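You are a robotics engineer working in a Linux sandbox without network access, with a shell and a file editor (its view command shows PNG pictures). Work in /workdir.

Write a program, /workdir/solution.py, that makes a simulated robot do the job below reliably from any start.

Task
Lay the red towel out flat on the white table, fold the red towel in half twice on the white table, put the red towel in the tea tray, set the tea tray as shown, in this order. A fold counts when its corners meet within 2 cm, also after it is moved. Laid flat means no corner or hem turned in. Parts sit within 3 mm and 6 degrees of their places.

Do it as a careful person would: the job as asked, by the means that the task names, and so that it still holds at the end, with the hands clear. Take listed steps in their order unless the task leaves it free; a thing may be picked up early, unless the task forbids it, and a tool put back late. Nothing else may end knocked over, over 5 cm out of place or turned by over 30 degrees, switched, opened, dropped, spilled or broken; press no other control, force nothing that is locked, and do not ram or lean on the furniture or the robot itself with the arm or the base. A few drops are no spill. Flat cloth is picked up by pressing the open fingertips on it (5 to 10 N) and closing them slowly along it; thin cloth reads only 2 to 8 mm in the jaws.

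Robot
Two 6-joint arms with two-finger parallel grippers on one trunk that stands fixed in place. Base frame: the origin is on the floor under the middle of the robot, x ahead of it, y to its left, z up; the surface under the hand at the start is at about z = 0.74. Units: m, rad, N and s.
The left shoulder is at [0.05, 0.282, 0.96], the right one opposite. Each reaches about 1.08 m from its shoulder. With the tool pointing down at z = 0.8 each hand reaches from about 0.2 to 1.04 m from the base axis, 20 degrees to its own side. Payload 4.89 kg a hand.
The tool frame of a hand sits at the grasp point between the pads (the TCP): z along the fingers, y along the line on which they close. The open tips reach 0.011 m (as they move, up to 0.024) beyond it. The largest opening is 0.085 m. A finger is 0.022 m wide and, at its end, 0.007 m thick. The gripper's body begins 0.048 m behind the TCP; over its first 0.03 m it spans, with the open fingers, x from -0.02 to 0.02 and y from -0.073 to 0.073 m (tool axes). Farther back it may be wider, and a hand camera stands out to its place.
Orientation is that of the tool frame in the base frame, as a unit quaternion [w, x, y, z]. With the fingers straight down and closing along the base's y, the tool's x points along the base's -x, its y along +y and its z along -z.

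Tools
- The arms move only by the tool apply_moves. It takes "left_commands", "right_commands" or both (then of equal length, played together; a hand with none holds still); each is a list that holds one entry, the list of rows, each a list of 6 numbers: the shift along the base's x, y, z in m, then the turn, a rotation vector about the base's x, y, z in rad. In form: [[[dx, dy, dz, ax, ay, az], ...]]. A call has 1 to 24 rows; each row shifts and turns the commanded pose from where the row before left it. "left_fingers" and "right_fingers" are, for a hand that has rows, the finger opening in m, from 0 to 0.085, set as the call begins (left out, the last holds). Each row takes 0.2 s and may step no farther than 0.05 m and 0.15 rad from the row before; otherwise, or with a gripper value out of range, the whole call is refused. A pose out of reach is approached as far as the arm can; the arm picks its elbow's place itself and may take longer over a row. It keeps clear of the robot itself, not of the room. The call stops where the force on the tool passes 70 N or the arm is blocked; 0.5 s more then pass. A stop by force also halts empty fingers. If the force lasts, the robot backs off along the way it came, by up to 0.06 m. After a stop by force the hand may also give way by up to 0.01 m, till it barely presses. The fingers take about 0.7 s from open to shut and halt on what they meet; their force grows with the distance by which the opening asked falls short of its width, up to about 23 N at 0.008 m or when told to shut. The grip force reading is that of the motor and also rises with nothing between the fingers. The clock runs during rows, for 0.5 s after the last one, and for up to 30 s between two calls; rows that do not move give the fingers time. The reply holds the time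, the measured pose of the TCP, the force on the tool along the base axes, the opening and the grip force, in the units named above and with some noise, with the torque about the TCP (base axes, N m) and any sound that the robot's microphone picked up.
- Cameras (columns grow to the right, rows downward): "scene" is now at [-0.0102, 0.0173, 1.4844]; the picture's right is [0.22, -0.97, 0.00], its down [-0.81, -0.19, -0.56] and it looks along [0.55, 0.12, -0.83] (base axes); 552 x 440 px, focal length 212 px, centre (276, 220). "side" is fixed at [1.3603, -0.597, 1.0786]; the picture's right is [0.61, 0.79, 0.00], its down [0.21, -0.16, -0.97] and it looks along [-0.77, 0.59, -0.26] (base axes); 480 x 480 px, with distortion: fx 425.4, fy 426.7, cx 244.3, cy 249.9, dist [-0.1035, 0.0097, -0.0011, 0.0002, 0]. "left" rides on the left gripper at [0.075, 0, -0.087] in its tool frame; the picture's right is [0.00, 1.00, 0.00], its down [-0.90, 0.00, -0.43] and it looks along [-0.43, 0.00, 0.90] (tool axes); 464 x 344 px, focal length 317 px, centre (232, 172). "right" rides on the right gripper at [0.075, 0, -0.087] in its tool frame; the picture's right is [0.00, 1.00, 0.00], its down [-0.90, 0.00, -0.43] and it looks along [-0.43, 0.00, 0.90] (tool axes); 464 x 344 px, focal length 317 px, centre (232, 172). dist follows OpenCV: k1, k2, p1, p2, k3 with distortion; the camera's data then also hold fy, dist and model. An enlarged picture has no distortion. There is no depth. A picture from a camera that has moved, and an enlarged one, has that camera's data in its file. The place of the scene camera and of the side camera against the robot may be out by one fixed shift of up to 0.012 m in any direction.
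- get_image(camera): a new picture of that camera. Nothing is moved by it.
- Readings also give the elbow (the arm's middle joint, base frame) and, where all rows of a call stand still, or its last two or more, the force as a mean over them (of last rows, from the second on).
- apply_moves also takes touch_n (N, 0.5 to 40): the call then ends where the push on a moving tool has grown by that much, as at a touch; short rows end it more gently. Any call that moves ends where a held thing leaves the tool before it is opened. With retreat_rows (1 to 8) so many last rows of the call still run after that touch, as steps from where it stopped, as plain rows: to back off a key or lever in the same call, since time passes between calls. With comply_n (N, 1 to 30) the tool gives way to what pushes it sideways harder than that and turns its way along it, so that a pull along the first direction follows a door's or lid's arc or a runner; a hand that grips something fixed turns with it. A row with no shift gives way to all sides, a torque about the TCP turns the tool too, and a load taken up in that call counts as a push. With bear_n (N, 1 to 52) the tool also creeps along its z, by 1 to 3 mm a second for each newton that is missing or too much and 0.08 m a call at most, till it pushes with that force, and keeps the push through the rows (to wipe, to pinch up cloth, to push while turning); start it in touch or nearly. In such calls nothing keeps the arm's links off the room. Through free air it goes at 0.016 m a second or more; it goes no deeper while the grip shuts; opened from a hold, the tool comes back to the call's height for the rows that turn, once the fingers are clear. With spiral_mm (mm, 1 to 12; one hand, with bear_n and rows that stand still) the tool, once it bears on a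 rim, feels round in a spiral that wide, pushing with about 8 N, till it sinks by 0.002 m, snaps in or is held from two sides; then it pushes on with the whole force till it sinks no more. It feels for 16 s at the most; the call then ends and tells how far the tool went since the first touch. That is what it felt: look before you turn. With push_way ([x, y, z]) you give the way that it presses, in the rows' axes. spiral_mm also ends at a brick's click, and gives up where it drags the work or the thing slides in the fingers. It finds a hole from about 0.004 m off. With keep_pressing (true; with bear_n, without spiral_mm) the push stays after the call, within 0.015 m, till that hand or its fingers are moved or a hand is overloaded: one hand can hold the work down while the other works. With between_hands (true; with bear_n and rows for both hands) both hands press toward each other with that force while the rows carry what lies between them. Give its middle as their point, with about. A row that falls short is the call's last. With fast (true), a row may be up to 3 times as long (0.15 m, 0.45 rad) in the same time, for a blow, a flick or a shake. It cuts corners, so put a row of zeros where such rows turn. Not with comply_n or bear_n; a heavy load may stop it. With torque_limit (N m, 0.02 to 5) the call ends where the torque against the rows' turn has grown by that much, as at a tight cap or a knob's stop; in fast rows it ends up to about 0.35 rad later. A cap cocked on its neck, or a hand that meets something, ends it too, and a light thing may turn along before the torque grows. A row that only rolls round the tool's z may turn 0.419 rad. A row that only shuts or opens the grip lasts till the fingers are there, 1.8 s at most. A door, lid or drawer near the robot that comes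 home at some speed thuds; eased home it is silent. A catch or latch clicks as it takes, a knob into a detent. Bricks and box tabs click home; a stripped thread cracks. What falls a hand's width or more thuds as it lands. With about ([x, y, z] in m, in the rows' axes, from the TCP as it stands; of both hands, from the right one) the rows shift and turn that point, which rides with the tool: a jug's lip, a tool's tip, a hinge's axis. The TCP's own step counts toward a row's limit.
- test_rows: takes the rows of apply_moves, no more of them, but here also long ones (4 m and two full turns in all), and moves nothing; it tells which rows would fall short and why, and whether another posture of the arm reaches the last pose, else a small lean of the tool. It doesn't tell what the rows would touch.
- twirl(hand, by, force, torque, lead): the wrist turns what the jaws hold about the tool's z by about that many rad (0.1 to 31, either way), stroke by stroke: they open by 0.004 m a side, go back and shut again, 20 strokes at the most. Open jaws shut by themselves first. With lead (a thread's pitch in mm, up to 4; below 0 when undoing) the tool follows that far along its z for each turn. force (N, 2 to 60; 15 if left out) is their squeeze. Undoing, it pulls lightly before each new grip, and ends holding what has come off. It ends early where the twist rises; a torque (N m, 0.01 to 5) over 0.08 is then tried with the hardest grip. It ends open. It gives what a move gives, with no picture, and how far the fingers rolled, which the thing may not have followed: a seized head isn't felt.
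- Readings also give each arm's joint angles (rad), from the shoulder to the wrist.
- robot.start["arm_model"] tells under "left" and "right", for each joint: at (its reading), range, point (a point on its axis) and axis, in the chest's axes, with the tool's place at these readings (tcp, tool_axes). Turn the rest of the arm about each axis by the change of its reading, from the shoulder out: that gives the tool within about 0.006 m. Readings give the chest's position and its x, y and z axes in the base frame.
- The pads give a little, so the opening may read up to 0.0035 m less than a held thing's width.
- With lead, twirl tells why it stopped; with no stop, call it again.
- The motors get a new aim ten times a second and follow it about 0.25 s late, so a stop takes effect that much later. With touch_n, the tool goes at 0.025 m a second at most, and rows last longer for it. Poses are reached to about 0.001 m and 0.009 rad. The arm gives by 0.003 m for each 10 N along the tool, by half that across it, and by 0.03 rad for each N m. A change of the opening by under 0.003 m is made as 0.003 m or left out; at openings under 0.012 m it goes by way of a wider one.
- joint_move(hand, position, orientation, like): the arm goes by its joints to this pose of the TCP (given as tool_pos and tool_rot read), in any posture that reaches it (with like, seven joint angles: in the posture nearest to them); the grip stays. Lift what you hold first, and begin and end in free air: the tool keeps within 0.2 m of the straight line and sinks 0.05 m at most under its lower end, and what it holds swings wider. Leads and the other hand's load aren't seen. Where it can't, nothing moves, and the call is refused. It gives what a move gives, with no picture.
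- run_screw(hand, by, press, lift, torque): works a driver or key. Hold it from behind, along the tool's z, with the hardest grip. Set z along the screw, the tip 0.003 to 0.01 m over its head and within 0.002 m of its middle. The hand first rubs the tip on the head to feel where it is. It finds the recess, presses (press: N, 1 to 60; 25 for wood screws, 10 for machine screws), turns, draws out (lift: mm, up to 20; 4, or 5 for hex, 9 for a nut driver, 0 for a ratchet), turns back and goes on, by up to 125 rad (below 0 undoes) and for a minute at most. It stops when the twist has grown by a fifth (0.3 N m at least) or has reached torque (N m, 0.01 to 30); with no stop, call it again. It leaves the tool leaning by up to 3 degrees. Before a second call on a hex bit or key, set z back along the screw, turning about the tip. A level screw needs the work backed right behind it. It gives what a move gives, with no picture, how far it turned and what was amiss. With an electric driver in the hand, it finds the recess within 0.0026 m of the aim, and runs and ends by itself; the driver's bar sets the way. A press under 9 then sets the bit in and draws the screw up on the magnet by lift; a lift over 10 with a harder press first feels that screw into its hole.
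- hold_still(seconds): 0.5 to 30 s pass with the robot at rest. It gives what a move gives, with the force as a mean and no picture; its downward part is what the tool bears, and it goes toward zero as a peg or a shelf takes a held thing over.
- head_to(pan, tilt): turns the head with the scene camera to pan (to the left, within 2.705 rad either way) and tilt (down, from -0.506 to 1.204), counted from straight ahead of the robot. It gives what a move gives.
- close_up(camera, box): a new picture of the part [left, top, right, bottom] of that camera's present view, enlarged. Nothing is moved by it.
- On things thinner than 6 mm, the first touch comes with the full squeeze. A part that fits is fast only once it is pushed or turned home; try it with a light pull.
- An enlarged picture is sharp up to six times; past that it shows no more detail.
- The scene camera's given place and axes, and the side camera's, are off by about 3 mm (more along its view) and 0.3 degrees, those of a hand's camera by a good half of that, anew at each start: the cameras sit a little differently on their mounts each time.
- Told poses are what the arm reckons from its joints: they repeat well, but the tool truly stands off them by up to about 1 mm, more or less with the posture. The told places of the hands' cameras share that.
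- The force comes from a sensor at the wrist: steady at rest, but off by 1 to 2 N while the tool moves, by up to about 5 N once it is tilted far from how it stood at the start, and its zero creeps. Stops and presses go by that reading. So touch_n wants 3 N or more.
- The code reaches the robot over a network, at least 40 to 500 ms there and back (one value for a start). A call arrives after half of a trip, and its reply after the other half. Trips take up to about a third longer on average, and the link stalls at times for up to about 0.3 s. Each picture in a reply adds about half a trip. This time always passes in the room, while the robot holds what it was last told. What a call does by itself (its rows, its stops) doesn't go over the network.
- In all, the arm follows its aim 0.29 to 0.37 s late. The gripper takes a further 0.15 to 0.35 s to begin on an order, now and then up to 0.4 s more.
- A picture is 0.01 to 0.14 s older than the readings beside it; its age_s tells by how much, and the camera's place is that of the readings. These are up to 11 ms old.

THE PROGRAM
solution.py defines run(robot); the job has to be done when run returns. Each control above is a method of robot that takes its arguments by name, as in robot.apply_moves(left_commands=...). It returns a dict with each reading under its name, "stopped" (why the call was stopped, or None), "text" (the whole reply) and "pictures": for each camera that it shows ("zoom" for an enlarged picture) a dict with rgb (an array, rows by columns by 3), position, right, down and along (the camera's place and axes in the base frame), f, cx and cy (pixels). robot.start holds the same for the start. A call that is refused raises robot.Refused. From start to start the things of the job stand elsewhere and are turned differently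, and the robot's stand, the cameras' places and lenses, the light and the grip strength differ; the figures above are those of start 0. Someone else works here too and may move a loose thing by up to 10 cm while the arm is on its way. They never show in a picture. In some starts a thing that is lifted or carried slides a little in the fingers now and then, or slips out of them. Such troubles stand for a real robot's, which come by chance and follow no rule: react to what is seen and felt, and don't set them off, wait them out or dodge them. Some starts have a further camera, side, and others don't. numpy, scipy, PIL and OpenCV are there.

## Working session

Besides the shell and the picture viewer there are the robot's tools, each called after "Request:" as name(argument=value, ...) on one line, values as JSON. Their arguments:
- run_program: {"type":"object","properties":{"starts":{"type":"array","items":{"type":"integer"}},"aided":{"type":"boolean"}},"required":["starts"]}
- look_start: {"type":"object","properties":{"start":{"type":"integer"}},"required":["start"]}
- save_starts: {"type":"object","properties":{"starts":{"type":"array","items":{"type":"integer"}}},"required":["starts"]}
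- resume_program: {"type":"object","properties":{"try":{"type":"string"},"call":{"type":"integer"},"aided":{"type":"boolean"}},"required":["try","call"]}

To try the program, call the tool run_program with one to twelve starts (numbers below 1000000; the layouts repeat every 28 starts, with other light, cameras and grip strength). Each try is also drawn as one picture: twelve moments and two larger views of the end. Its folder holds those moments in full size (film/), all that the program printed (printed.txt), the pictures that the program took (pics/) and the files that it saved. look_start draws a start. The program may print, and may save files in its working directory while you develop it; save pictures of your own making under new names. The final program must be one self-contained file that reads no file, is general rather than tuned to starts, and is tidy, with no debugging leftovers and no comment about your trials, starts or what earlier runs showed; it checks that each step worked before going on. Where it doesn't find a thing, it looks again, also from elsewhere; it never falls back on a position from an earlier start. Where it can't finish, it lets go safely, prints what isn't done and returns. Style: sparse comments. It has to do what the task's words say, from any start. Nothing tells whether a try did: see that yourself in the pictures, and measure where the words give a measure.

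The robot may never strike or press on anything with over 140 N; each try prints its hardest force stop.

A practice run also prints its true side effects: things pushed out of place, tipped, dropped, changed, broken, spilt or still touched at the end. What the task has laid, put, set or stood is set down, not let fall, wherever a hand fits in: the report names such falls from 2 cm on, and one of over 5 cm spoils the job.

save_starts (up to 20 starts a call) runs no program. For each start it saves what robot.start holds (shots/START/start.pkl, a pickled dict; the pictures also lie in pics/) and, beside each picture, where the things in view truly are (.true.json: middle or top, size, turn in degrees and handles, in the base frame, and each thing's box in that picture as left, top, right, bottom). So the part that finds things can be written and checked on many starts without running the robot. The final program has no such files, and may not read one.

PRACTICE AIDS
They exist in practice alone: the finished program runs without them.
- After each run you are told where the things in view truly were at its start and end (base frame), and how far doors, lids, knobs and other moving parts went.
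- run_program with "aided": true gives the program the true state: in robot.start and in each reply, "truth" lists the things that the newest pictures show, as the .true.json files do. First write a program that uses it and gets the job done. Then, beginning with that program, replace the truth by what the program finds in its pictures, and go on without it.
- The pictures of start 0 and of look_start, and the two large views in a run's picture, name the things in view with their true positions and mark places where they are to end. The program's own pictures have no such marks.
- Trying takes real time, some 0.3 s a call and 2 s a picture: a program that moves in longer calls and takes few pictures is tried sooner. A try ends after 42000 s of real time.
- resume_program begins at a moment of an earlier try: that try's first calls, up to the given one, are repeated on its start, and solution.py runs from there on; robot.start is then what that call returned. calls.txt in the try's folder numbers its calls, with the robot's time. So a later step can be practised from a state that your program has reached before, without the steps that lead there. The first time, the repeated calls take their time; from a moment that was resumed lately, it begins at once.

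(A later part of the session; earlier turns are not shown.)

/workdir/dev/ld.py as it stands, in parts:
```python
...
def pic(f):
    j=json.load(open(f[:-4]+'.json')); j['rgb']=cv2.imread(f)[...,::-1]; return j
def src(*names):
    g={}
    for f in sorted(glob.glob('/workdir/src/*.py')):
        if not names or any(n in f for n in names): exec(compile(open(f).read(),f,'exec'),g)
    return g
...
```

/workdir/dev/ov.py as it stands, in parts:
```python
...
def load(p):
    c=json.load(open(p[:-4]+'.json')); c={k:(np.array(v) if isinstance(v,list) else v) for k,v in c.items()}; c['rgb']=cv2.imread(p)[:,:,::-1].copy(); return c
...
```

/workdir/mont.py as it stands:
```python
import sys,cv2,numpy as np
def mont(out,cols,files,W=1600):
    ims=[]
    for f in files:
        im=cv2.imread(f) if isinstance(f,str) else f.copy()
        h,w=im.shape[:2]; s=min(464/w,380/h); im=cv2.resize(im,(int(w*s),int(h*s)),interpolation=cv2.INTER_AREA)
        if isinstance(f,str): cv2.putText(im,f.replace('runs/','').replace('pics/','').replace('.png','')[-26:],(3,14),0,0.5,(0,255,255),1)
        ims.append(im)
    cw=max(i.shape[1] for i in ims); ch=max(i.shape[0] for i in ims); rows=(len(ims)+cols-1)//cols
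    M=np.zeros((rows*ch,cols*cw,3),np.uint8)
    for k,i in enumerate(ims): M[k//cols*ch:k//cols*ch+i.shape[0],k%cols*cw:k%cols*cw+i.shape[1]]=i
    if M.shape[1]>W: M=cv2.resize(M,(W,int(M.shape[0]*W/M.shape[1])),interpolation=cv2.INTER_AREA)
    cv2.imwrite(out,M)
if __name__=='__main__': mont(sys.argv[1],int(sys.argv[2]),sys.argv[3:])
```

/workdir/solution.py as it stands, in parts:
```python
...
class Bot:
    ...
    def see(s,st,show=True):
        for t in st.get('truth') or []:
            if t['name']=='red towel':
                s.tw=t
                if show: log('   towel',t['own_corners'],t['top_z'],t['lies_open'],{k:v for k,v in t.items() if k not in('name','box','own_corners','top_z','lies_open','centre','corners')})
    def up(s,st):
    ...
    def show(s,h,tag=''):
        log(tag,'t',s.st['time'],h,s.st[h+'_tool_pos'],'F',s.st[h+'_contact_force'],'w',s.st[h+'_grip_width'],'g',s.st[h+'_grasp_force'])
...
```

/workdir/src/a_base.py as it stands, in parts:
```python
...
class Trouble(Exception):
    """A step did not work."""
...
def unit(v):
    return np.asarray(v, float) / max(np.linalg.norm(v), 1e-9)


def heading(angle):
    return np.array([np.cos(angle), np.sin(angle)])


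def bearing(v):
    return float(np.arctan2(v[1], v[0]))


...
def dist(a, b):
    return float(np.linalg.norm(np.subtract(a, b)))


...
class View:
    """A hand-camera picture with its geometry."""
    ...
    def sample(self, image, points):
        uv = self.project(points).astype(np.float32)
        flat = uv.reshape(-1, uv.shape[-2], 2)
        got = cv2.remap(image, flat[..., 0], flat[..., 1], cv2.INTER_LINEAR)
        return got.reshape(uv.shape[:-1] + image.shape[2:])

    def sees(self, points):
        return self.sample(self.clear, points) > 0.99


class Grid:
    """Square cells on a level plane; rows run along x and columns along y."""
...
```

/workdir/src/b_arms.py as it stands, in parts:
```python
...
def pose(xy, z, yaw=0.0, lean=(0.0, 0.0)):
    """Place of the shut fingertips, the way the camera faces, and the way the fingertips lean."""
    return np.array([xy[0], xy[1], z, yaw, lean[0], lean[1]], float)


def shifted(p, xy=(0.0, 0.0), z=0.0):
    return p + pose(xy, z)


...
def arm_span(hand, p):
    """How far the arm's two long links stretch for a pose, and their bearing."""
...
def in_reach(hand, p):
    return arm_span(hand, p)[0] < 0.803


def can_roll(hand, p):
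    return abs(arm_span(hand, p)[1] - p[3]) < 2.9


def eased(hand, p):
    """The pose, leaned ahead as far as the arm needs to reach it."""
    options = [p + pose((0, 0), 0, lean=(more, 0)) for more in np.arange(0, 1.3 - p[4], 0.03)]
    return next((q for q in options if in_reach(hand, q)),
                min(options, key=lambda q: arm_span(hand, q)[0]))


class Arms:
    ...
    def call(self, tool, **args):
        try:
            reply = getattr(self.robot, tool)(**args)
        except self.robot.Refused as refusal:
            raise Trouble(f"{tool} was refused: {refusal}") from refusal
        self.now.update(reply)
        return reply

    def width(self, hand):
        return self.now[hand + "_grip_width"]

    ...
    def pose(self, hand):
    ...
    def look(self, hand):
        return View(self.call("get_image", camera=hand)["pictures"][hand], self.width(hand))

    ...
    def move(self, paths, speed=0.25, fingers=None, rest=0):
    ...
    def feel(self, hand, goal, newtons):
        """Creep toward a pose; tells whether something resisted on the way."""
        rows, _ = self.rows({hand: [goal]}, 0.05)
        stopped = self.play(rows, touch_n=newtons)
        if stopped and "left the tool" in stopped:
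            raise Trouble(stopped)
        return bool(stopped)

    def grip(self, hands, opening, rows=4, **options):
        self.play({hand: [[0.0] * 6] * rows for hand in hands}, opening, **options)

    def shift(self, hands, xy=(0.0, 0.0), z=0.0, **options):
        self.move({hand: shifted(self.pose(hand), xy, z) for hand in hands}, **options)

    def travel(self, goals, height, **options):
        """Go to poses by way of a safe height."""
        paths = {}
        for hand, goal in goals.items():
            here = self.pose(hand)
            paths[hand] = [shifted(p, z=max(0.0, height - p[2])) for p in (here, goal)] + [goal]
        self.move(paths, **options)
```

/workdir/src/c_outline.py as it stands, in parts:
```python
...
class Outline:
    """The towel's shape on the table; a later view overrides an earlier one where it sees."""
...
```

View /workdir/v/m1.png

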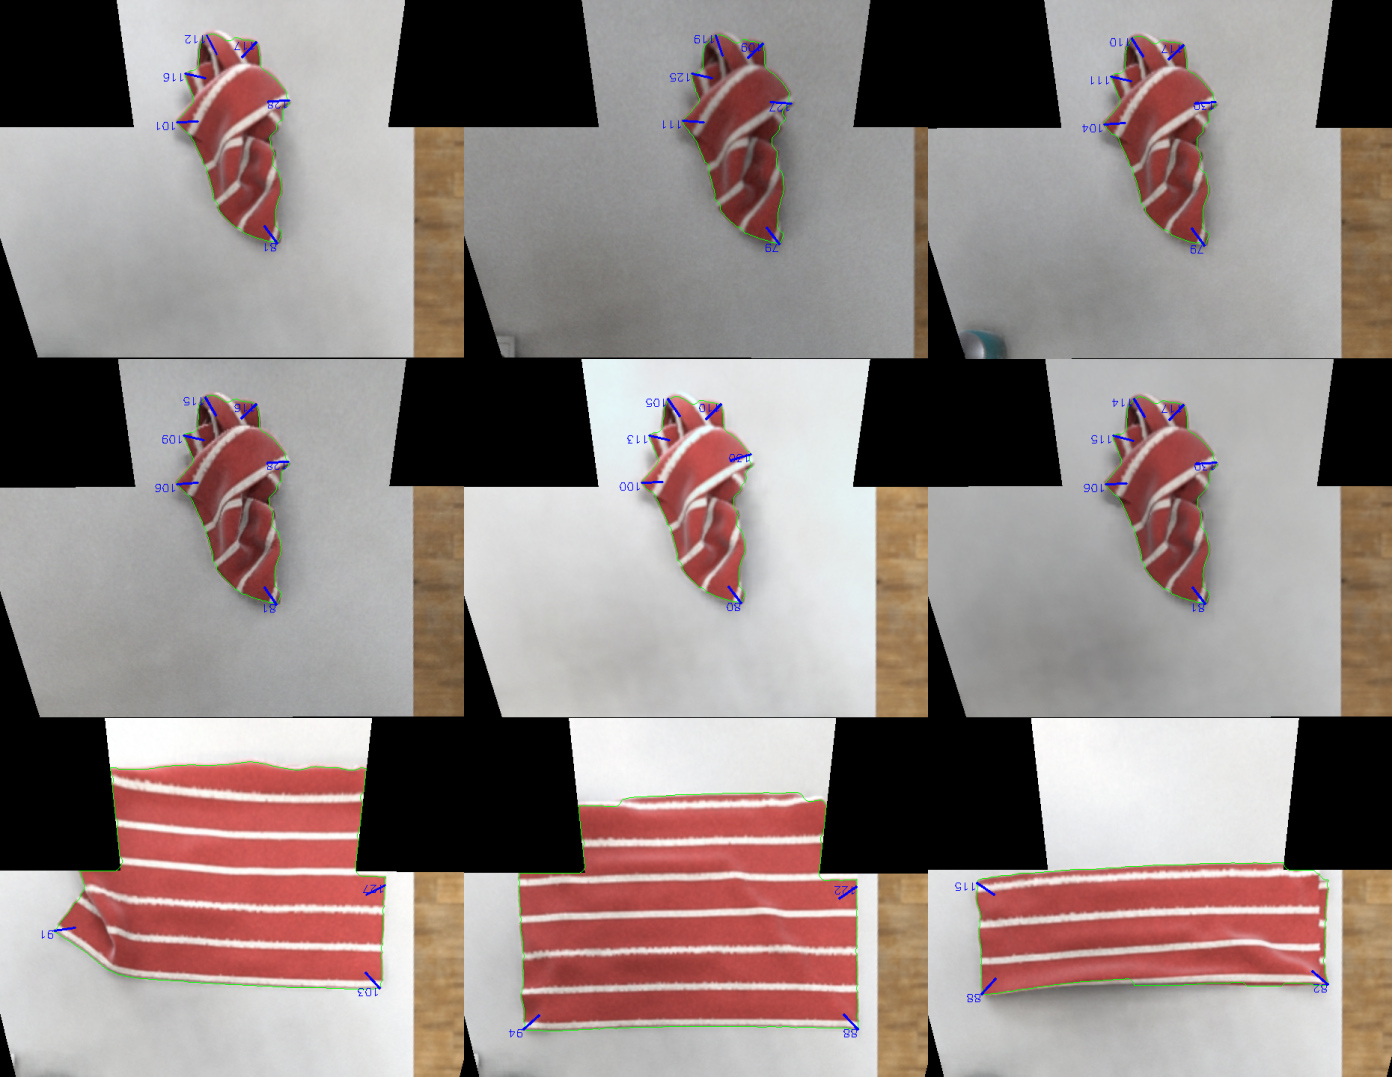

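```bash
cd /workdir && python3 - <<'EOF'
import re
s=open('src/b_arms.py').read()
s=s.replace('''    options = [p + pose((0, 0), 0, lean=(more, 0)) for more in np.arange(0, 1.3 - p[4], 0.03)]
''','''    away = unit([p[0], max(0.0, p[1] - 0.42 * SIDE[hand])])
    options = [p + pose((0, 0), 0, lean=more * away) for more in np.arange(0, 1.3 - p[4], 0.03)]
''')
s=s.replace('''leaned ahead as far as''','''leaned outward as far as''')
open('src/b_arms.py','w').write(s)
EOF
cat > src/d_towel.py <<'EOF'


# ---------------------------------------------------------------- handling the towel

INSET = 0.029  # from a corner to the place where it is pinched
HELD = 0.0014  # least opening with cloth in the jaws
# Height of the hand and its distance from the free end, as shares of the trailing length.
DRAPE = [(1.07, 0.0), (1.0, 0.0), (0.9, 0.2), (0.7, 0.48), (0.5, 0.69), (0.3, 0.85), (0.15, 0.93), (0.0, 1.0)]


def drape(end, way, length, drag):
    """Poses that lower hanging cloth so that its free end is trailed and never pushed."""
    return [shifted(end, -way * (length * (1 - out) + drag * up), length * up) for up, out in DRAPE]


def table_edge(view):
    """The y of the table's right edge."""
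    grid = Grid((0.68, -0.5), (0.9, 0.0), 0.003)
    points = grid.points(TABLE_Z)
    rgb = view.sample(view.rgb, points)
    white = (rgb.max(2) - rgb.min(2) < 0.12 * rgb.max(2)) & (rgb.min(2) > 60) & view.sees(points)
    white = ndimage.binary_opening(white, np.ones((3, 5)))
    rows = white.any(1)
    if rows.mean() < 0.3:
        raise Trouble("the table is not in sight")
    return float(np.percentile(grid.y[white[rows].argmax(1)], 25))


class Towel:
    def __init__(self, arms):
        self.arms = arms
        self.mid = None  # y of the middle of the spread towel
        self.near = 0.68  # x from where on the table is free

    def park(self):
        return pose((0.6, 0.27), 1.09)

    def survey(self):
        y = -0.06 if self.mid is None else self.mid
        self.arms.travel({"left": self.park(), "right": pose((0.65, y), 1.14, lean=(0.2, 0))},
                         0.9, fingers=OPEN, rest=1)
        view = self.arms.look("right")
        if self.mid is None:
            self.mid = table_edge(view) + LONG / 2 + 0.015
        return Outline([view])

    def inspect(self, shape):
        """A sharper outline, each hand looking down on its own side."""
        spots = {}
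        for hand in HANDS:
            y = self.mid + SIDE[hand] * 0.165
            spots[hand] = pose((min(shape.middle[0] - 0.02, 0.82), y), 1.02, -SIDE[hand] * np.pi / 2,
                               (0.2, SIDE[hand] * 0.1))
        self.arms.travel(spots, 0.9, fingers=OPEN, rest=1)
        return Outline(shape.views + [self.arms.look(hand) for hand in HANDS])

    def touch_pose(self, hand, at, facing):
        """A pose with both fingertips level on the cloth, closing across the way it faces."""
        crowded = hand == "left" and at[1] > self.mid + 0.1
        liked = np.array([0.0, 0.25 if crowded else 0.0])
        options = []
        for swerve in (0, -0.2, 0.2, -0.45, 0.45, -0.8, 0.8):
            for flip in (0, -np.pi, np.pi, -2 * np.pi, 2 * np.pi):
                yaw = bearing(facing) + swerve + flip
                for lean in np.arange(-0.45, 0.46, 0.05):
                    p = pose(at, CLOTH_Z, yaw, lean * heading(yaw))
                    options.append((dist(p[4:], liked) + 1.5 * abs(swerve) + 0.4 * abs(np.sin(flip / 2)), p))
        options.sort(key=lambda option: option[0])
        for _, p in options:
            if can_roll(hand, p) and in_reach(hand, p):
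                return p
        return eased(hand, next(p for _, p in options if can_roll(hand, p)))

    def pinch(self, spots, opening, newtons):
        """Pinch up the cloth at each spot; tells which hands hold some."""
        short_by = 0.013 * (opening / OPEN) ** 2
        self.arms.move({hand: [shifted(p, z=0.04), shifted(p, z=0.003 - short_by)]
                        for hand, p in spots.items()}, speed=0.12, fingers=opening)
        self.arms.grip(spots, opening, 4, bear_n=newtons)
        self.arms.grip(spots, 0.0, 4, bear_n=newtons)
        self.arms.shift(spots, z=0.025, speed=0.1)
        return [hand for hand in spots if self.arms.width(hand) > HELD]

    def take(self, corners, shape):
        """Take a corner in each of the given hands."""
        corners = dict(corners)
        for attempt in range(3):
            inset = INSET + 0.004 * attempt

            def spots():
                return {hand: self.touch_pose(hand, c.at + inset * c.inward, c.inward)
                        for hand, c in corners.items()}

            self.arms.travel({hand: shifted(p, z=0.12) for hand, p in spots().items()},
                             0.88, fingers=OPEN, rest=1)
            for hand, expected in corners.items():
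                close = Outline(shape.views + [self.arms.look(hand)])
                near = [c for c in close.corners(widest=2.7) if dist(c.at, expected.at) < 0.045]
                if not near or close.changed > 0.6:
                    raise Trouble("a corner is not where it was")
                corners[hand] = min(near, key=lambda c: c.angle)
            for hand in self.pinch(spots(), 0.033, 8):
                del corners[hand]
            if not corners:
                return
        raise Trouble("a corner could not be pinched")

    def holding(self, hands):
        if any(self.arms.width(hand) < HELD for hand in hands):
            raise Trouble("the towel slipped out of the fingers")

    def carry(self, paths, speed=0.15, **options):
        self.arms.move(paths, speed, **options)
        self.holding(paths)

    def stretch(self, x, z, yaws):
        """Lift the towel in both hands and draw it taut; tells the gap between the hands."""
        here = {hand: self.arms.pose(hand) for hand in HANDS}
        gap = min(dist(here["left"][:3], here["right"][:3]), LONG) - 0.015
        left = self.mid + 0.2
        self.carry({"left": pose((x, left), z, yaws["left"], (0, 0.15)),
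                    "right": pose((x, left - gap), z, yaws["right"])}, rest=2)
        self.arms.feel("right", shifted(self.arms.pose("right"), (gap - 0.53) * Y), 3.0)
        self.holding(HANDS)
        return dist(*(self.arms.pose(hand)[:2] for hand in HANDS))

    def set_down(self, hands):
        """Let go of pinched cloth, smoothing it with the opening fingertips."""
        self.arms.grip(hands, 0.0, 3, bear_n=4)
        self.arms.grip(hands, 0.045, 4, bear_n=4)
        self.arms.shift(hands, z=0.07)

    def lay_by_hem(self, way):
        """Lay the towel out by the hem in the hands, which ends far (way 1) or near (way -1)."""
        length, drag = SHORT - 0.02, 0.04
        x = self.near + (0.02 if way < 0 else SHORT)

        def ends(gap):
            return {hand: shifted(self.touch_pose(
                hand, (x, self.mid + 0.205 - (0 if hand == "left" else gap)), (-way, -SIDE[hand])), z=0.004)
                for hand in HANDS}

        planned = ends(LONG - 0.04)
        gap = self.stretch(0.88 if way < 0 else self.near + 0.06, CLOTH_Z + SHORT + 0.02,
                           {hand: p[3] for hand, p in planned.items()})
        paths = {hand: drape(p, way * X, length, drag) for hand, p in ends(min(gap - 0.006, LONG)).items()}
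        self.carry({hand: path[0] for hand, path in paths.items()}, rest=3)
        self.carry(paths, 0.13)
        self.set_down(HANDS)

    def left_view(self, x):
        self.arms.travel({"left": pose((x, self.mid + 0.1), 1.02, -np.pi / 2)}, 0.9, fingers=OPEN, rest=1)
        return Outline([self.arms.look("left")])

    def open_out(self, shape):
        """From a heap: one corner, the one hanging opposite, then the corner between them."""
        arms = self.arms
        tips = shape.corners(widest=2.7)
        first = min(tips, key=lambda c: c.angle - 8 * dist(c.at, shape.middle) + 12 * max(0, c.at[0] - 0.93))
        self.take({"right": first}, shape)
        end = pose((0.70, self.mid - 0.45), CLOTH_Z, 0.8)
        path = drape(end, unit((-0.2, -1)), 0.51, 0.12)[:5]
        self.carry({"right": [shifted(arms.pose("right"), z=0.2), path[0]]}, 0.22, rest=3)
        self.carry({"right": path}, 0.18)

        shape = self.left_view(0.8)
        held = arms.pose("right")
        tips = [c for c in shape.corners(widest=2.7) if c.at[1] > held[1] + 0.15]
        if not tips:
            raise Trouble("the trailing corner is not in sight")
        self.take({"left": max(tips, key=lambda c: dist(c.at, held[:2]) - 0.03 * c.angle)}, shape)
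        gap = self.stretch(0.88, CLOTH_Z + 0.28, {"left": -np.pi / 2, "right": np.pi / 2})
        ends = {"left": pose((self.near + 0.05, self.mid + 0.19), CLOTH_Z + 0.01, -np.pi / 2, (0, 0.15)),
                "right": pose((self.near + 0.05, self.mid + 0.2 - gap), CLOTH_Z + 0.03, np.pi / 2)}
        self.carry({hand: drape(p, -X, 0.23, 0.0) for hand, p in ends.items()})
        arms.grip(["left"], 0.05, 3)

        shape = self.left_view(0.83)
        held = arms.pose("right")
        tips = [c for c in shape.corners(widest=2.5)
                if 0.3 < dist(c.at, held[:2]) < 0.45 and c.at[0] > held[0] + 0.07]
        if not tips:
            raise Trouble("no corner of the long hem is in sight")
        self.take({"left": max(tips, key=lambda c: c.at[0] - 0.05 * c.angle)}, shape)
        self.lay_by_hem(1)

    def hem_corners(self, shape, way):
        """The two ends of the far (way 1) or near (way -1) hem, if they show."""
        corners = shape.corners(widest=2.6)
        ends = {hand: max(corners, key=lambda c: c.at @ (way, SIDE[hand]) - 0.06 * c.angle) for hand in HANDS}
        return ends if 0.33 < dist(ends["left"].at, ends["right"].at) < LONG + 0.03 else None

    def is_flat(self, shape):
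        return False

    def let_go(self):
        """Bring whatever cloth is held down to the table and open the hands."""
        arms = self.arms
        hands = [hand for hand in HANDS if HELD < arms.width(hand) < 0.016]
        if hands:
            gap = dist(*(arms.pose(hand)[:2] for hand in HANDS)) if len(hands) == 2 else 0.2
            paths = {}
            for hand in hands:
                end = pose((self.near + 0.05, self.mid + SIDE[hand] * min(gap, 0.4) / 2), CLOTH_Z + 0.012,
                           -SIDE[hand] * 0.8, (0, 0.15 * SIDE[hand]))
                paths[hand] = [shifted(arms.pose(hand), z=0.03)] + drape(end, -X, 0.26, 0.0)
            idle = [hand for hand in HANDS if hand not in hands]
            for hand in idle:
                arms.travel({hand: pose((0.6, 0.3 * SIDE[hand]), 1.09)}, 0.9, fingers=OPEN)
            arms.move(paths, 0.18)
        arms.grip(HANDS, 0.05, 3)

    def lay_flat(self):
        way = -1
        for _ in range(ROUNDS):
            try:
                shape = self.survey()
                if shape.area > 0.85 * LONG * SHORT:
                    shape = self.inspect(shape)
                    if self.is_flat(shape):
                        return shape
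                corners = self.hem_corners(shape, way) if shape.area > 0.55 * LONG * SHORT else None
                if corners:
                    self.take(corners, shape)
                    self.lay_by_hem(way)
                    way = -way
                else:
                    self.open_out(shape)
                    way = -1
            except Trouble as trouble:
                print("Trying again:", trouble)
                self.let_go()
        raise Trouble("the towel does not lie flat")
EOF
cat > dev/hook.py <<'EOF'


# ======== development hook
import time as _t, pickle as _pk, functools as _ft, traceback as _tb
_LOG=open('log.txt','w'); _T0=_t.time(); _S={'n':0,'truth':None,'calls':0,'depth':0}
def log(*a): print('[%4d c%d t%d]'%(_t.time()-_T0,_S['calls'],_S.get('time',0)),*a,file=_LOG,flush=True)
def _f(v):
    if isinstance(v,Corner): return 'C(%.3f,%.3f in%.2f a%d)'%(*v.at,bearing(v.inward),np.degrees(v.angle))
    if isinstance(v,Outline): return 'O(%.3f)'%(v.area/0.135)
    if isinstance(v,dict): return '{'+', '.join('%s:%s'%(str(k)[0],_f(x)) for k,x in v.items())+'}'
    if isinstance(v,np.ndarray): return str(np.round(v,3).tolist()) if v.size<13 else 'arr'
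    if isinstance(v,(list,tuple)): return '['+', '.join(_f(x) for x in v)+']'
    if isinstance(v,float): return '%.4g'%v
    return str(v)[:60]
def _towel():
    for t in _S['truth'] or []:
        if t['name']=='red towel': return t
_call=Arms.call
def _c(self,tool,**a):
    r=_call(self,tool,**a); _S['calls']+=1; _S['time']=r['time']; _S['arms']=self
    if r.get('truth'): _S['truth']=r['truth']
    if r.get('stopped'): log('   stop:',r['stopped'][:110])
    return r
Arms.call=_c
def _wrap(cls,name,args=True,truth=False,width=False,side=False):
    f=getattr(cls,name)
    @_ft.wraps(f)
    def w(self,*a,**k):
        if args: log('>',name,*[_f(x) for x in a])
        try: r=f(self,*a,**k)
        except Trouble as e:
            log('!',name,e); raise
        arms=_S.get('arms')
        if side and SIDECAM and 'side' in arms.robot.start.get('pictures',{'side':1}):
            try: arms.call('get_image',camera='side')
            except Trouble: pass
        t=_towel()
        if r is not None or truth or width:
            log('<',name,_f(r) if r is not None else '', 'w %.4f %.4f'%(arms.width('left'),arms.width('right')) if width else '', 'TRUE %s top %s open %s'%(t['own_corners'],t['top_z'],t['lies_open']) if truth and t else '')
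        return r
    setattr(cls,name,w)
SIDECAM=False
_oi=Outline.__init__
def _o(self,*a,**k):
    _oi(self,*a,**k)
    P=TOP.points(CLOTH_Z)[::2,::2]; im=np.zeros(P.shape,np.uint8)
    for v in self.views:
        s=v.sees(P); im[s]=np.clip(v.sample(v.rgb,P)[s][:,::-1],0,255)
    im[tuple((self.cells//2).T)]=(0,255,0)
    c=lambda p:tuple(int(round(a)) for a in ((np.array(p[:2])-TOP.low)/TOP.step/2)[::-1])
    t=_towel()
    for i,m in enumerate(t['own_corners'] if t else []): cv2.circle(im,c(m),3,[(0,0,0),(255,0,0),(255,0,255),(0,200,255)][i],-1)
    x0=0.22 if self.middle[0]<0.6 else 0.6
    (a,b),(d,e)=c((x0,-0.38)),c((x0+0.5,0.28)); im=np.ascontiguousarray(im[b:e,a:d][::-1,::-1])
    cv2.putText(im,'c%d v%d %.2f/%s ch%.2f'%(_S['calls'],len(self.views),self.area/0.135,t and t['lies_open'],self.changed),(3,14),0,0.45,(0,255,255),1)
    _S['n']+=1; cv2.imwrite('o_%03d_%s.png'%(_S['n'],len(self.views)),im)
Outline.__init__=_o
for _n in ('survey','inspect','left_view'): _wrap(Towel,_n,args=False,truth=True)
for _n in ('take','open_out','lay_by_hem','let_go'): _wrap(Towel,_n)
_wrap(Towel,'pinch',width=True); _wrap(Towel,'stretch',args=False,truth=True,side=True,width=True)
EOF
cat > dev/r1.py <<'EOF'
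ROUNDS=4; SIDECAM=True
def run(robot):
    arms=Arms(robot); t=Towel(arms)
    try: t.lay_flat()
    except Trouble as e: log('END',e)
    t.inspect(t.survey())
EOF
cat > mk.sh <<'EOF'
#!/bin/bash
# mk.sh [dev run file]: build solution.py
if [ -n "$1" ]; then cat src/*.py dev/hook.py "$@" > solution.py; else cat src/*.py > solution.py; fi
python3 -m py_compile solution.py && python3 -m pyflakes solution.py 2>/dev/null | head
EOF
chmod +x mk.sh; ./mk.sh dev/r1.py
cat > dev/t.py <<'EOF'
from ld import *
import time
g=src(); globals().update(g)
for n in (0,2,3,5,14,19): print(round(table_edge(View(pic(glob.glob('runs/030_start%d/pics/002_*.png'%n)[0]))),3),end=' ')
T=Towel(None)
for mid in (-0.035,-0.085):
  T.mid=mid; print('mid',mid)
  def chk(tag,h,ps):
    print(tag,h,' | '.join('%s %.3f'%(np.round(eased(h,p),2).tolist(),arm_span(h,eased(h,p))[0]) for p in ps))
  chk('survey','right',[pose((0.65, mid), 1.14, lean=(0.2, 0))])
  for h in HANDS:
    chk('insp',h,[pose((0.82, mid+SIDE[h]*.165), 1.02, -SIDE[h] * np.pi / 2,(0.2, SIDE[h] * 0.1))])
    for way in (1,-1):
      t=time.time(); p=T.touch_pose(h,(0.68+(0.02 if way<0 else .3),mid+SIDE[h]*.205),(-way,-SIDE[h]))
      chk('lay%d'%way,h,[drape(p,way*X,.28,.04)[i] for i in (0,3,7)])
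  chk('hang','right',[drape(pose((0.70, mid - 0.45), CLOTH_Z, 0.8), unit((-0.2, -1)), 0.51, 0.12)[i] for i in (0,2,4)])
EOF
python3 dev/t.py
```

```text
-0.284 -0.332 -0.281 -0.281 -0.281 -0.281 mid -0.035
survey right [0.65, -0.04, 1.14, 0.0, 0.2, 0.0] 0.693
insp left [0.82, 0.13, 1.02, -1.57, 0.2, 0.1] 0.730
lay1 left [0.66, 0.17, 1.04, -2.36, 0.28, 0.28] 0.590 | [0.81, 0.17, 0.94, -2.36, 0.28, 0.28] 0.668 | [0.98, 0.17, 0.74, -2.36, 0.28, 0.28] 0.799
lay-1 left [1.02, 0.17, 1.04, -0.79, 0.64, 0.14] 0.797 | [0.87, 0.17, 0.94, -0.79, -0.02, 0.14] 0.797 | [0.7, 0.17, 0.74, -0.79, -0.14, 0.14] 0.628
insp right [0.82, -0.2, 1.02, 1.57, 0.2, -0.1] 0.706
lay1 right [0.66, -0.24, 1.04, 2.36, 0.14, -0.14] 0.588 | [0.81, -0.24, 0.94, 2.36, 0.14, -0.14] 0.670 | [0.98, -0.24, 0.74, 2.36, 0.14, -0.14] 0.800
lay-1 right [1.02, -0.24, 1.04, 0.79, 0.5, 0.09] 0.797 | [0.87, -0.24, 0.94, 0.79, -0.0, -0.0] 0.763 | [0.7, -0.24, 0.74, 0.79, -0.0, -0.0] 0.553
hang right [0.83, 0.14, 1.29, 0.8, 0.69, 0.47] 0.798 | [0.8, 0.02, 1.2, 0.8, 0.34, 0.19] 0.796 | [0.74, -0.27, 1.0, 0.8, 0.0, 0.0] 0.660
mid -0.085
survey right [0.65, -0.08, 1.14, 0.0, 0.2, 0.0] 0.670
insp left [0.82, 0.08, 1.02, -1.57, 0.2, 0.1] 0.750
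lay1 left [0.66, 0.12, 1.04, -2.56, 0.33, 0.22] 0.595 | [0.81, 0.12, 0.94, -2.56, 0.33, 0.22] 0.671 | [0.98, 0.12, 0.74, -2.56, 0.33, 0.22] 0.801
lay-1 left [1.02, 0.12, 1.04, -0.79, 0.7, 0.14] 0.802 | [0.87, 0.12, 0.94, -0.79, 0.04, 0.14] 0.798 | [0.7, 0.12, 0.74, -0.79, -0.14, 0.14] 0.649
insp right [0.82, -0.25, 1.02, 1.57, 0.2, -0.1] 0.692
lay1 right [0.66, -0.29, 1.04, 2.36, 0.11, -0.11] 0.582 | [0.81, -0.29, 0.94, 2.36, 0.11, -0.11] 0.665 | [0.98, -0.29, 0.74, 2.36, 0.11, -0.11] 0.797
lay-1 right [1.02, -0.29, 1.04, 0.79, 0.48, 0.06] 0.797 | [0.87, -0.29, 0.94, 0.79, -0.0, -0.0] 0.754 | [0.7, -0.29, 0.74, 0.79, -0.0, -0.0] 0.541
hang right [0.83, 0.09, 1.29, 0.8, 0.64, 0.39] 0.796 | [0.8, -0.03, 1.2, 0.8, 0.27, 0.13] 0.801 | [0.74, -0.32, 1.0, 0.8, 0.0, 0.0] 0.652
```

Request:
run_program(starts=[0,2,3,5], aided=true)

```text
start 0: the program crashed; ended at 3 s after 2 calls; force stops 0; side effects: none; picture: runs/031_start0/film.png
truly, at the start (base frame, m): red towel middle [0.93, -0.049, 0.768], its own corners [[0.955, -0.044, 0.741], [1.036, -0.049, 0.741], [0.87, -0.022, 0.755], [0.772, -0.105, 0.743]], 17% lying open; white table top [0.87, 0.085, 0.74], turned 0.0 degrees; tea tray top [0.395, -0.138, 0.744], turned 0.0 degrees; glass holder middle [0.287, 0.107, 0.755], turned 26.0 degrees; gold-rimmed tea glass middle [0.281, 0.184, 0.78], turned -85.0 degrees; glass holder middle [0.367, 0.111, 0.755], turned -7.0 degrees; gold-rimmed tea glass middle [0.378, 0.196, 0.78], turned -30.0 degrees; glass holder middle [0.515, 0.098, 0.755], turned 3.0 degrees; gold-rimmed tea glass middle [0.469, 0.184, 0.78], turned 67.0 degrees; sugar shaker middle [0.591, 0.19, 0.772], turned -4.0 degrees; tea tray leaflet middle [0.44, 0.344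, 0.873], turned 0.0 degrees; tea tray middle [0.395, -0.095, 0.752], turned 0.0 degrees; upholstery button middle [0.52, 0.5, 0.806], turned 90.0 degrees; button press lever middle [0.375, 0.582, 1.125], turned to -0.0 degrees (shut 0.0, open 80.0); upholstery button middle [0.52, 0.545, 0.806], turned 90.0 degrees; button press ram middle [0.36, 0.55, 0.896], slid to 0.0 (shut 0.0, open 0.042)
truly, at the end (base frame, m): red towel middle [0.93, -0.049, 0.768], its own corners [[0.955, -0.044, 0.741], [1.036, -0.049, 0.741], [0.87, -0.022, 0.755], [0.772, -0.105, 0.743]], 17% lying open; white table top [0.87, 0.085, 0.74], turned 0.0 degrees; tea tray top [0.395, -0.138, 0.744], turned 0.0 degrees; glass holder middle [0.287, 0.107, 0.755], turned 26.0 degrees; gold-rimmed tea glass middle [0.281, 0.184, 0.78], turned -85.0 degrees; glass holder middle [0.367, 0.111, 0.755], turned -7.0 degrees; gold-rimmed tea glass middle [0.378, 0.196, 0.78], turned -30.0 degrees; glass holder middle [0.515, 0.098, 0.755], turned 3.0 degrees; gold-rimmed tea glass middle [0.469, 0.184, 0.78], turned 67.0 degrees; sugar shaker middle [0.591, 0.19, 0.772], turned -4.0 degrees; tea tray leaflet middle [0.44, 0.344, 0.873], turned 0.0 degrees; button press lever middle [0.375, 0.582, 1.125], turned to -0.0 degrees (shut 0.0, open 80.0); upholstery button middle [0.52, 0.5, 0.806], turned 90.0 degrees; upholstery button middle [0.52, 0.545, 0.806], turned 90.0 degrees; button press ram middle [0.36, 0.55, 0.896], slid to 0.0 (shut 0.0, open 0.042); fixings tray middle [0.66, 0.57, 0.82], turned 90.0 degrees
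truly, parts that move: button press lever turns from 0 (shut) to 80 (open) degrees: -0 at the start, -0 to -0 on the way, -0 at the end; button press ram slides from 0 (shut) to 42 (open) mm: 0 at the start, 0 to 0 on the way, 0 at the end
Traceback (most recent call last):
  File "solution.py", line 621, in run
    try: t.lay_flat()
         ~~~~~~~~~~^^
  File "solution.py", line 541, in lay_flat
    shape = self.survey()
  File "solution.py", line 587, in w
    try: r=f(self,*a,**k)
           ~^^^^^^^^^^^^^
  File "solution.py", line 366, in survey
    view = self.arms.look("right")
  File "solution.py", line 190, in look
    return View(self.call("get_image", camera=hand)["pictures"][hand], self.width(hand))
                ~~~~~~~~~^^^^^^^^^^^^^^^^^^^^^^^^^^
  File "solution.py", line 577, in _c
    r=_call(self,tool,**a); _S['calls']+=1; _S['time']=r['time']; _S['arms']=self
                                                       ~^^^^^^^^
KeyError: 'time'

start 2: the program crashed; ended at 4 s after 2 calls; force stops 0; side effects: none; picture: runs/031_start2/film.png
truly, at the start (base frame, m): red towel middle [0.93, -0.099, 0.768], its own corners [[0.955, -0.094, 0.741], [1.036, -0.099, 0.741], [0.87, -0.072, 0.755], [0.772, -0.155, 0.743]], 17% lying open; white table top [0.87, 0.035, 0.74], turned 0.0 degrees; tea tray top [0.395, -0.188, 0.744], turned 0.0 degrees; glass holder middle [0.251, 0.057, 0.755], turned -169.0 degrees; gold-rimmed tea glass middle [0.256, 0.137, 0.78], turned 135.0 degrees; glass holder middle [0.344, 0.059, 0.755], turned -13.0 degrees; gold-rimmed tea glass middle [0.34, 0.137, 0.78], turned -141.0 degrees; glass holder middle [0.415, 0.14, 0.755], turned -179.0 degrees; gold-rimmed tea glass middle [0.523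, 0.148, 0.78], turned -92.0 degrees; sugar shaker middle [0.516, 0.071, 0.772], turned 171.0 degrees; hex nut middle [0.686, 0.458, 0.809], turned 93.0 degrees; hex nut middle [0.642, 0.46, 0.809], turned 89.0 degrees; hex nut middle [0.686, 0.495, 0.809], turned 92.0 degrees; hex nut middle [0.64, 0.493, 0.809], turned 90.0 degrees; fixings tray middle [0.66, 0.52, 0.82], turned 90.0 degrees; hex nut middle [0.685, 0.53, 0.809], turned 92.0 degrees
truly, at the end (base frame, m): red towel middle [0.93, -0.099, 0.768], its own corners [[0.955, -0.094, 0.741], [1.036, -0.099, 0.741], [0.87, -0.072, 0.755], [0.772, -0.155, 0.743]], 17% lying open; white table top [0.87, 0.035, 0.74], turned 0.0 degrees; tea tray top [0.395, -0.188, 0.744], turned 0.0 degrees; glass holder middle [0.251, 0.057, 0.755], turned -169.0 degrees; gold-rimmed tea glass middle [0.256, 0.137, 0.78], turned 135.0 degrees; glass holder middle [0.344, 0.059, 0.755], turned -13.0 degrees; gold-rimmed tea glass middle [0.34, 0.137, 0.78], turned -141.0 degrees; glass holder middle [0.415, 0.14, 0.755], turned -179.0 degrees; gold-rimmed tea glass middle [0.523, 0.148, 0.78], turned -92.0 degrees; sugar shaker middle [0.516, 0.071, 0.772], turned 171.0 degrees; tea tray leaflet middle [0.44, 0.298, 0.873], turned -1.0 degrees; button press lever middle [0.375, 0.532, 1.125], turned to -0.0 degrees (shut 0.0, open 80.0); hex nut middle [0.642, 0.46, 0.809], turned 89.0 degrees; upholstery button middle [0.52, 0.45, 0.806], turned 90.0 degrees; hex nut middle [0.686, 0.458, 0.809], turned 93.0 degrees; hex nut middle [0.64, 0.493, 0.809], turned 90.0 degrees
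truly, parts that move: button press lever turns from 0 (shut) to 80 (open) degrees: -0 at the start, -0 to -0 on the way, -0 at the end
Traceback (most recent call last):
  File "solution.py", line 621, in run
    try: t.lay_flat()
         ~~~~~~~~~~^^
  File "solution.py", line 541, in lay_flat
    shape = self.survey()
  File "solution.py", line 587, in w
    try: r=f(self,*a,**k)
           ~^^^^^^^^^^^^^
  File "solution.py", line 366, in survey
    view = self.arms.look("right")
  File "solution.py", line 190, in look
    return View(self.call("get_image", camera=hand)["pictures"][hand], self.width(hand))
                ~~~~~~~~~^^^^^^^^^^^^^^^^^^^^^^^^^^
  File "solution.py", line 577, in _c
    r=_call(self,tool,**a); _S['calls']+=1; _S['time']=r['time']; _S['arms']=self
                                                       ~^^^^^^^^
KeyError: 'time'

start 3: the program crashed; ended at 3 s after 2 calls; force stops 0; side effects: none; picture: runs/031_start3/film.png
truly, at the start (base frame, m): red towel middle [0.93, -0.049, 0.768], its own corners [[0.955, -0.044, 0.741], [1.036, -0.049, 0.741], [0.87, -0.022, 0.755], [0.772, -0.105, 0.743]], 17% lying open; white table top [0.87, 0.085, 0.74], turned 0.0 degrees; tea tray top [0.395, -0.138, 0.744], turned 0.0 degrees; glass holder middle [0.258, 0.108, 0.755], turned 6.0 degrees; gold-rimmed tea glass middle [0.267, 0.186, 0.78], turned 19.0 degrees; glass holder middle [0.345, 0.126, 0.755], turned -89.0 degrees; gold-rimmed tea glass middle [0.366, 0.192, 0.78], turned 1.0 degrees; glass holder middle [0.462, 0.113, 0.755], turned -5.0 degrees; gold-rimmed tea glass middle [0.496, 0.181, 0.78], turned -5.0 degrees; sugar shaker middle [0.633, 0.188, 0.772], turned 1.0 degrees; hex nut middle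 [0.686, 0.508, 0.809], turned 93.0 degrees; hex nut middle [0.642, 0.51, 0.809], turned 89.0 degrees; tea tray leaflet middle [0.435, 0.338, 0.873], turned -1.0 degrees; hex nut middle [0.64, 0.543, 0.809], turned 90.0 degrees; hex nut middle [0.686, 0.545, 0.809], turned 92.0 degrees; upholstery button middle [0.52, 0.5, 0.806], turned 90.0 degrees
truly, at the end (base frame, m): red towel middle [0.93, -0.049, 0.768], its own corners [[0.955, -0.044, 0.741], [1.036, -0.049, 0.741], [0.87, -0.022, 0.755], [0.772, -0.105, 0.743]], 17% lying open; white table top [0.87, 0.085, 0.74], turned 0.0 degrees; tea tray top [0.395, -0.138, 0.744], turned 0.0 degrees; glass holder middle [0.258, 0.108, 0.755], turned 6.0 degrees; gold-rimmed tea glass middle [0.267, 0.186, 0.78], turned 19.0 degrees; glass holder middle [0.345, 0.126, 0.755], turned -89.0 degrees; gold-rimmed tea glass middle [0.366, 0.192, 0.78], turned 1.0 degrees; glass holder middle [0.462, 0.113, 0.755], turned -5.0 degrees; gold-rimmed tea glass middle [0.496, 0.181, 0.78], turned -5.0 degrees; sugar shaker middle [0.633, 0.188, 0.772], turned 1.0 degrees; tea tray leaflet middle [0.435, 0.338, 0.873], turned -1.0 degrees; button press lever middle [0.375, 0.582, 1.125], turned to -0.0 degrees (shut 0.0, open 80.0); hex nut middle [0.642, 0.51, 0.809], turned 89.0 degrees; upholstery button middle [0.52, 0.5, 0.806], turned 90.0 degrees; hex nut middle [0.686, 0.508, 0.809], turned 93.0 degrees; hex nut middle [0.64, 0.543, 0.809], turned 90.0 degrees
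truly, parts that move: button press lever turns from 0 (shut) to 80 (open) degrees: -0 at the start, -0 to -0 on the way, -0 at the end
Traceback (most recent call last):
  File "solution.py", line 621, in run
    try: t.lay_flat()
         ~~~~~~~~~~^^
  File "solution.py", line 541, in lay_flat
    shape = self.survey()
  File "solution.py", line 587, in w
    try: r=f(self,*a,**k)
           ~^^^^^^^^^^^^^
  File "solution.py", line 366, in survey
    view = self.arms.look("right")
  File "solution.py", line 190, in look
    return View(self.call("get_image", camera=hand)["pictures"][hand], self.width(hand))
                ~~~~~~~~~^^^^^^^^^^^^^^^^^^^^^^^^^^
  File "solution.py", line 577, in _c
    r=_call(self,tool,**a); _S['calls']+=1; _S['time']=r['time']; _S['arms']=self
                                                       ~^^^^^^^^
KeyError: 'time'

start 5: the program crashed; ended at 2 s after 2 calls; force stops 0; side effects: none; picture: runs/031_start5/film.png
truly, at the start (base frame, m): red towel middle [0.93, -0.049, 0.768], its own corners [[0.955, -0.044, 0.741], [1.036, -0.049, 0.741], [0.87, -0.022, 0.755], [0.772, -0.105, 0.743]], 17% lying open; white table top [0.87, 0.085, 0.74], turned 0.0 degrees; tea tray top [0.395, -0.138, 0.744], turned 0.0 degrees; glass holder middle [0.27, 0.093, 0.755], turned 5.0 degrees; gold-rimmed tea glass middle [0.27, 0.175, 0.78], turned 3.0 degrees; glass holder middle [0.34, 0.094, 0.755], turned -6.0 degrees; gold-rimmed tea glass middle [0.337, 0.177, 0.78], turned 0.0 degrees; glass holder middle [0.439, 0.102, 0.755], turned 10.0 degrees; gold-rimmed tea glass middle [0.432, 0.18, 0.78], turned -2.0 degrees; sugar shaker middle [0.519, 0.156, 0.772], turned -8.0 degrees; tea tray leaflet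 middle [0.432, 0.341, 0.873], turned -1.0 degrees; upholstery button middle [0.52, 0.5, 0.806], turned 90.0 degrees; upholstery button middle [0.52, 0.545, 0.806], turned 90.0 degrees; button press ram middle [0.36, 0.55, 0.896], slid to 0.0 (shut 0.0, open 0.042); fixings tray middle [0.66, 0.57, 0.82], turned 90.0 degrees; upholstery button middle [0.52, 0.59, 0.806], turned 90.0 degrees
truly, at the end (base frame, m): red towel middle [0.93, -0.049, 0.768], its own corners [[0.955, -0.044, 0.741], [1.036, -0.049, 0.741], [0.87, -0.022, 0.755], [0.772, -0.105, 0.743]], 17% lying open; white table top [0.87, 0.085, 0.74], turned 0.0 degrees; tea tray top [0.395, -0.138, 0.744], turned 0.0 degrees; glass holder middle [0.27, 0.093, 0.755], turned 5.0 degrees; gold-rimmed tea glass middle [0.27, 0.175, 0.78], turned 3.0 degrees; glass holder middle [0.34, 0.094, 0.755], turned -6.0 degrees; gold-rimmed tea glass middle [0.337, 0.177, 0.78], turned 0.0 degrees; glass holder middle [0.439, 0.102, 0.755], turned 10.0 degrees; gold-rimmed tea glass middle [0.432, 0.18, 0.78], turned -2.0 degrees; sugar shaker middle [0.519, 0.156, 0.772], turned -8.0 degrees; tea tray leaflet middle [0.432, 0.341, 0.873], turned -1.0 degrees; button press lever middle [0.375, 0.582, 1.125], turned to -0.0 degrees (shut 0.0, open 80.0); upholstery button middle [0.52, 0.5, 0.806], turned 90.0 degrees; upholstery button middle [0.52, 0.545, 0.806], turned 90.0 degrees; button press ram middle [0.36, 0.55, 0.896], slid to 0.0 (shut 0.0, open 0.042); fixings tray middle [0.66, 0.57, 0.82], turned 90.0 degrees
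truly, parts that move: button press ram slides from 0 (shut) to 42 (open) mm: 0 at the start, 0 to 0 on the way, 0 at the end; button press lever turns from 0 (shut) to 80 (open) degrees: -0 at the start, -0 to -0 on the way, -0 at the end
Traceback (most recent call last):
  File "solution.py", line 621, in run
    try: t.lay_flat()
         ~~~~~~~~~~^^
  File "solution.py", line 541, in lay_flat
    shape = self.survey()
  File "solution.py", line 587, in w
    try: r=f(self,*a,**k)
           ~^^^^^^^^^^^^^
  File "solution.py", line 366, in survey
    view = self.arms.look("right")
  File "solution.py", line 190, in look
    return View(self.call("get_image", camera=hand)["pictures"][hand], self.width(hand))
                ~~~~~~~~~^^^^^^^^^^^^^^^^^^^^^^^^^^
  File "solution.py", line 577, in _c
    r=_call(self,tool,**a); _S['calls']+=1; _S['time']=r['time']; _S['arms']=self
                                                       ~^^^^^^^^
KeyError: 'time'
```

```bash
cd /workdir && sed -i "s/_S\['time'\]=r\['time'\]/_S['time']=self.now['time']/" dev/hook.py && cat > dev/mock.py <<'EOF'
import numpy as np, cv2, pickle, os, sys, runpy
from scipy.spatial.transform import Rotation as Rot
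class Mock:
    class Refused(Exception): pass
    def __init__(s,rect=(0.68,0.98,-0.265,0.185)):
        s.start=pickle.load(open('/workdir/shots/0/start.pkl','rb')); s.rect=rect; s.t=0
        s.p={h:np.array(s.start[h+'_tool_pos']) for h in('left','right')}
        s.R={h:Rot.from_quat(np.roll(s.start[h+'_tool_rot'],-1)) for h in s.p}; s.w={h:0.085 for h in s.p}; s.yaw={h:0. for h in s.p}; s.held=0.003
    def st(s):
        d={'time':s.t,'stopped':None,'text':''}
        for h in s.p:
            d.update({h+'_tool_pos':s.p[h].tolist(),h+'_tool_rot':np.roll(s.R[h].as_quat(),1).tolist(),h+'_grip_width':max(s.w[h],s.held),h+'_contact_force':[0,0,0],h+'_grasp_force':20,h+'_joint angles':[0,0,0,0,0,0,-s.yaw[h]]})
        return d
    def apply_moves(s,**a):
        n=set()
        for h in s.p:
            if h+'_commands' in a:
                rows=np.array(a[h+'_commands'][0]); n.add(len(rows)); assert 0<len(rows)<=24
                assert np.linalg.norm(rows[:,:3],axis=1).max()<=0.05 and np.linalg.norm(rows[:,3:],axis=1).max()<=0.15,rows
                if 'touch_n' in a: rows=rows[:max(1,len(rows)//4)]
                for r in rows: s.p[h]=s.p[h]+r[:3]; s.yaw[h]-=r[3:]@s.R[h].as_matrix()[:,2]; s.R[h]=Rot.from_rotvec(r[3:])*s.R[h]
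                s.w[h]=a.get(h+'_fingers',s.w[h]); assert 0<=s.w[h]<=0.085
        assert len(n)==1; s.t+=0.2*n.pop()+0.6
        d=s.st()
        if 'touch_n' in a: d['stopped']='touch'
        return d
    def hold_still(s,seconds): s.t+=seconds; return s.st()
    def get_image(s,camera):
        if camera not in s.p: return {'pictures':{}}
        R=s.R[camera].as_matrix(); o=s.p[camera]+R@[0.075,0,-0.087]; A=np.array([[0,1,0],[-.903,0,-.43],[-.43,0,.903]])@R.T
        v,u=np.mgrid[0:688,0:928]/2+.25; d=np.stack([(u-232)/317,(v-172)/317,np.ones_like(u)],-1)@A; P=o+d*((0.742-o[2])/d[...,2:])
        im=np.full(P.shape,200.); im[P[...,1]<-0.28]=(190,140,80); x0,x1,y0,y1=s.rect
        m=(P[...,0]>x0)&(P[...,0]<x1)&(P[...,1]>y0)&(P[...,1]<y1); im[m]=(190,70,70)
        im[m&((P[...,0]-x0-0.003)%0.048<0.006)]=220
        return {'pictures':{camera:dict(rgb=cv2.resize(im,(464,344),interpolation=cv2.INTER_AREA).astype(np.uint8),position=o,right=A[0],down=A[1],along=A[2],f=317,cx=232,cy=172)}}
if __name__=='__main__':
    os.makedirs('/tmp/mock',exist_ok=True); os.chdir('/tmp/mock'); os.system('rm -f *.png')
    g=runpy.run_path('/workdir/solution.py')
    if len(sys.argv)>1: globals().update(g); exec(sys.argv[1])
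    else: g['run'](Mock())
    print(open('log.txt').read()[-1500:])
EOF
./mk.sh dev/r1.py; python3 dev/mock.py "
r=Mock(); t=Towel(Arms(r)); s=t.survey()
for f in (lambda:t.open_out(s), t.let_go, lambda:t.take(t.hem_corners(t.inspect(s),-1),s), lambda:t.lay_by_hem(-1), lambda:t.lay_by_hem(1)):
    try: f()
    except Trouble as e: print(e)
"
```

```text
Traceback (most recent call last):
  File "/workdir/dev/mock.py", line 39, in <module>
    if len(sys.argv)>1: globals().update(g); exec(sys.argv[1])
                                             ~~~~^^^^^^^^^^^^^
  File "<string>", line 2, in <module>
  File "/workdir/solution.py", line 587, in w
    try: r=f(self,*a,**k)
           ~^^^^^^^^^^^^^
  File "/workdir/solution.py", line 368, in survey
    self.mid = table_edge(view) + LONG / 2 + 0.015
               ~~~~~~~~~~^^^^^^
  File "/workdir/solution.py", line 349, in table_edge
    raise Trouble("the table is not in sight")
<run_path>.Trouble: the table is not in sight
```

```bash
cd /workdir && sed -i 's/np.ones((3, 5))/np.ones((5, 3))/; s/Grid((0.68, -0.5), (0.9, 0.0), 0.003)/Grid((0.66, -0.5), (0.95, 0.0), 0.002)/' src/d_towel.py && ./mk.sh dev/r1.py; python3 dev/mock.py "
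r=Mock(); t=Towel(Arms(r)); s=t.survey()
for f in (lambda:t.open_out(s), t.let_go, lambda:t.take(t.hem_corners(t.inspect(s),-1),s), lambda:t.lay_by_hem(-1), lambda:t.lay_by_hem(1)):
    try: f()
    except Trouble as e: print(e)
"; python3 dev/t.py | head -1 | cut -c1-60
```

```text
a corner is not where it was
[   0 c2 t2] < survey O(1.013)  
[   0 c2 t2] > open_out O(1.013)
[   0 c2 t2] > take {r:C(0.681,-0.266 in0.85 a96)} O(1.013)
[   1 c4 t5] > pinch {r:[0.7, -0.244, 0.742, 0.786, -0.0, -0.0]} 0.033 8
[   1 c8 t10] < pinch [right] w 0.0850 0.0030 
[   1 c12 t23] < left_view O(0.912)  
[   1 c12 t23] > take {l:C(0.981,0.138 in-2.76 a146)} O(0.912)
[   2 c14 t26] ! take a corner is not where it was
[   2 c14 t26] ! open_out a corner is not where it was
[   2 c14 t26] > let_go
[   3 c20 t41] < inspect O(1.012)  
[   3 c20 t41] > take {l:C(0.680,0.185 in-0.81 a96), r:C(0.680,-0.265 in0.81 a96)} O(1.013)
[   4 c23 t44] > pinch {l:[0.7, 0.164, 0.742, -0.786, -0.141, 0.142], r:[0.7, -0.244, 0.742, 0.786, -0.0, -0.0]} 0.033 8
[   4 c27 t50] < pinch [left, right] w 0.0030 0.0030 
[   4 c27 t50] > lay_by_hem -1
[   4 c29 t56]    stop: touch
[   4 c30 t56] < stretch 0.4231 w 0.0030 0.0030 
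[   4 c35 t67] > lay_by_hem 1
[   4 c37 t73]    stop: touch
[   4 c38 t73] < stretch 0.4316 w 0.0450 0.0450 

-0.284 -0.332 -0.282 -0.282 -0.28 -0.282 mid -0.035
```

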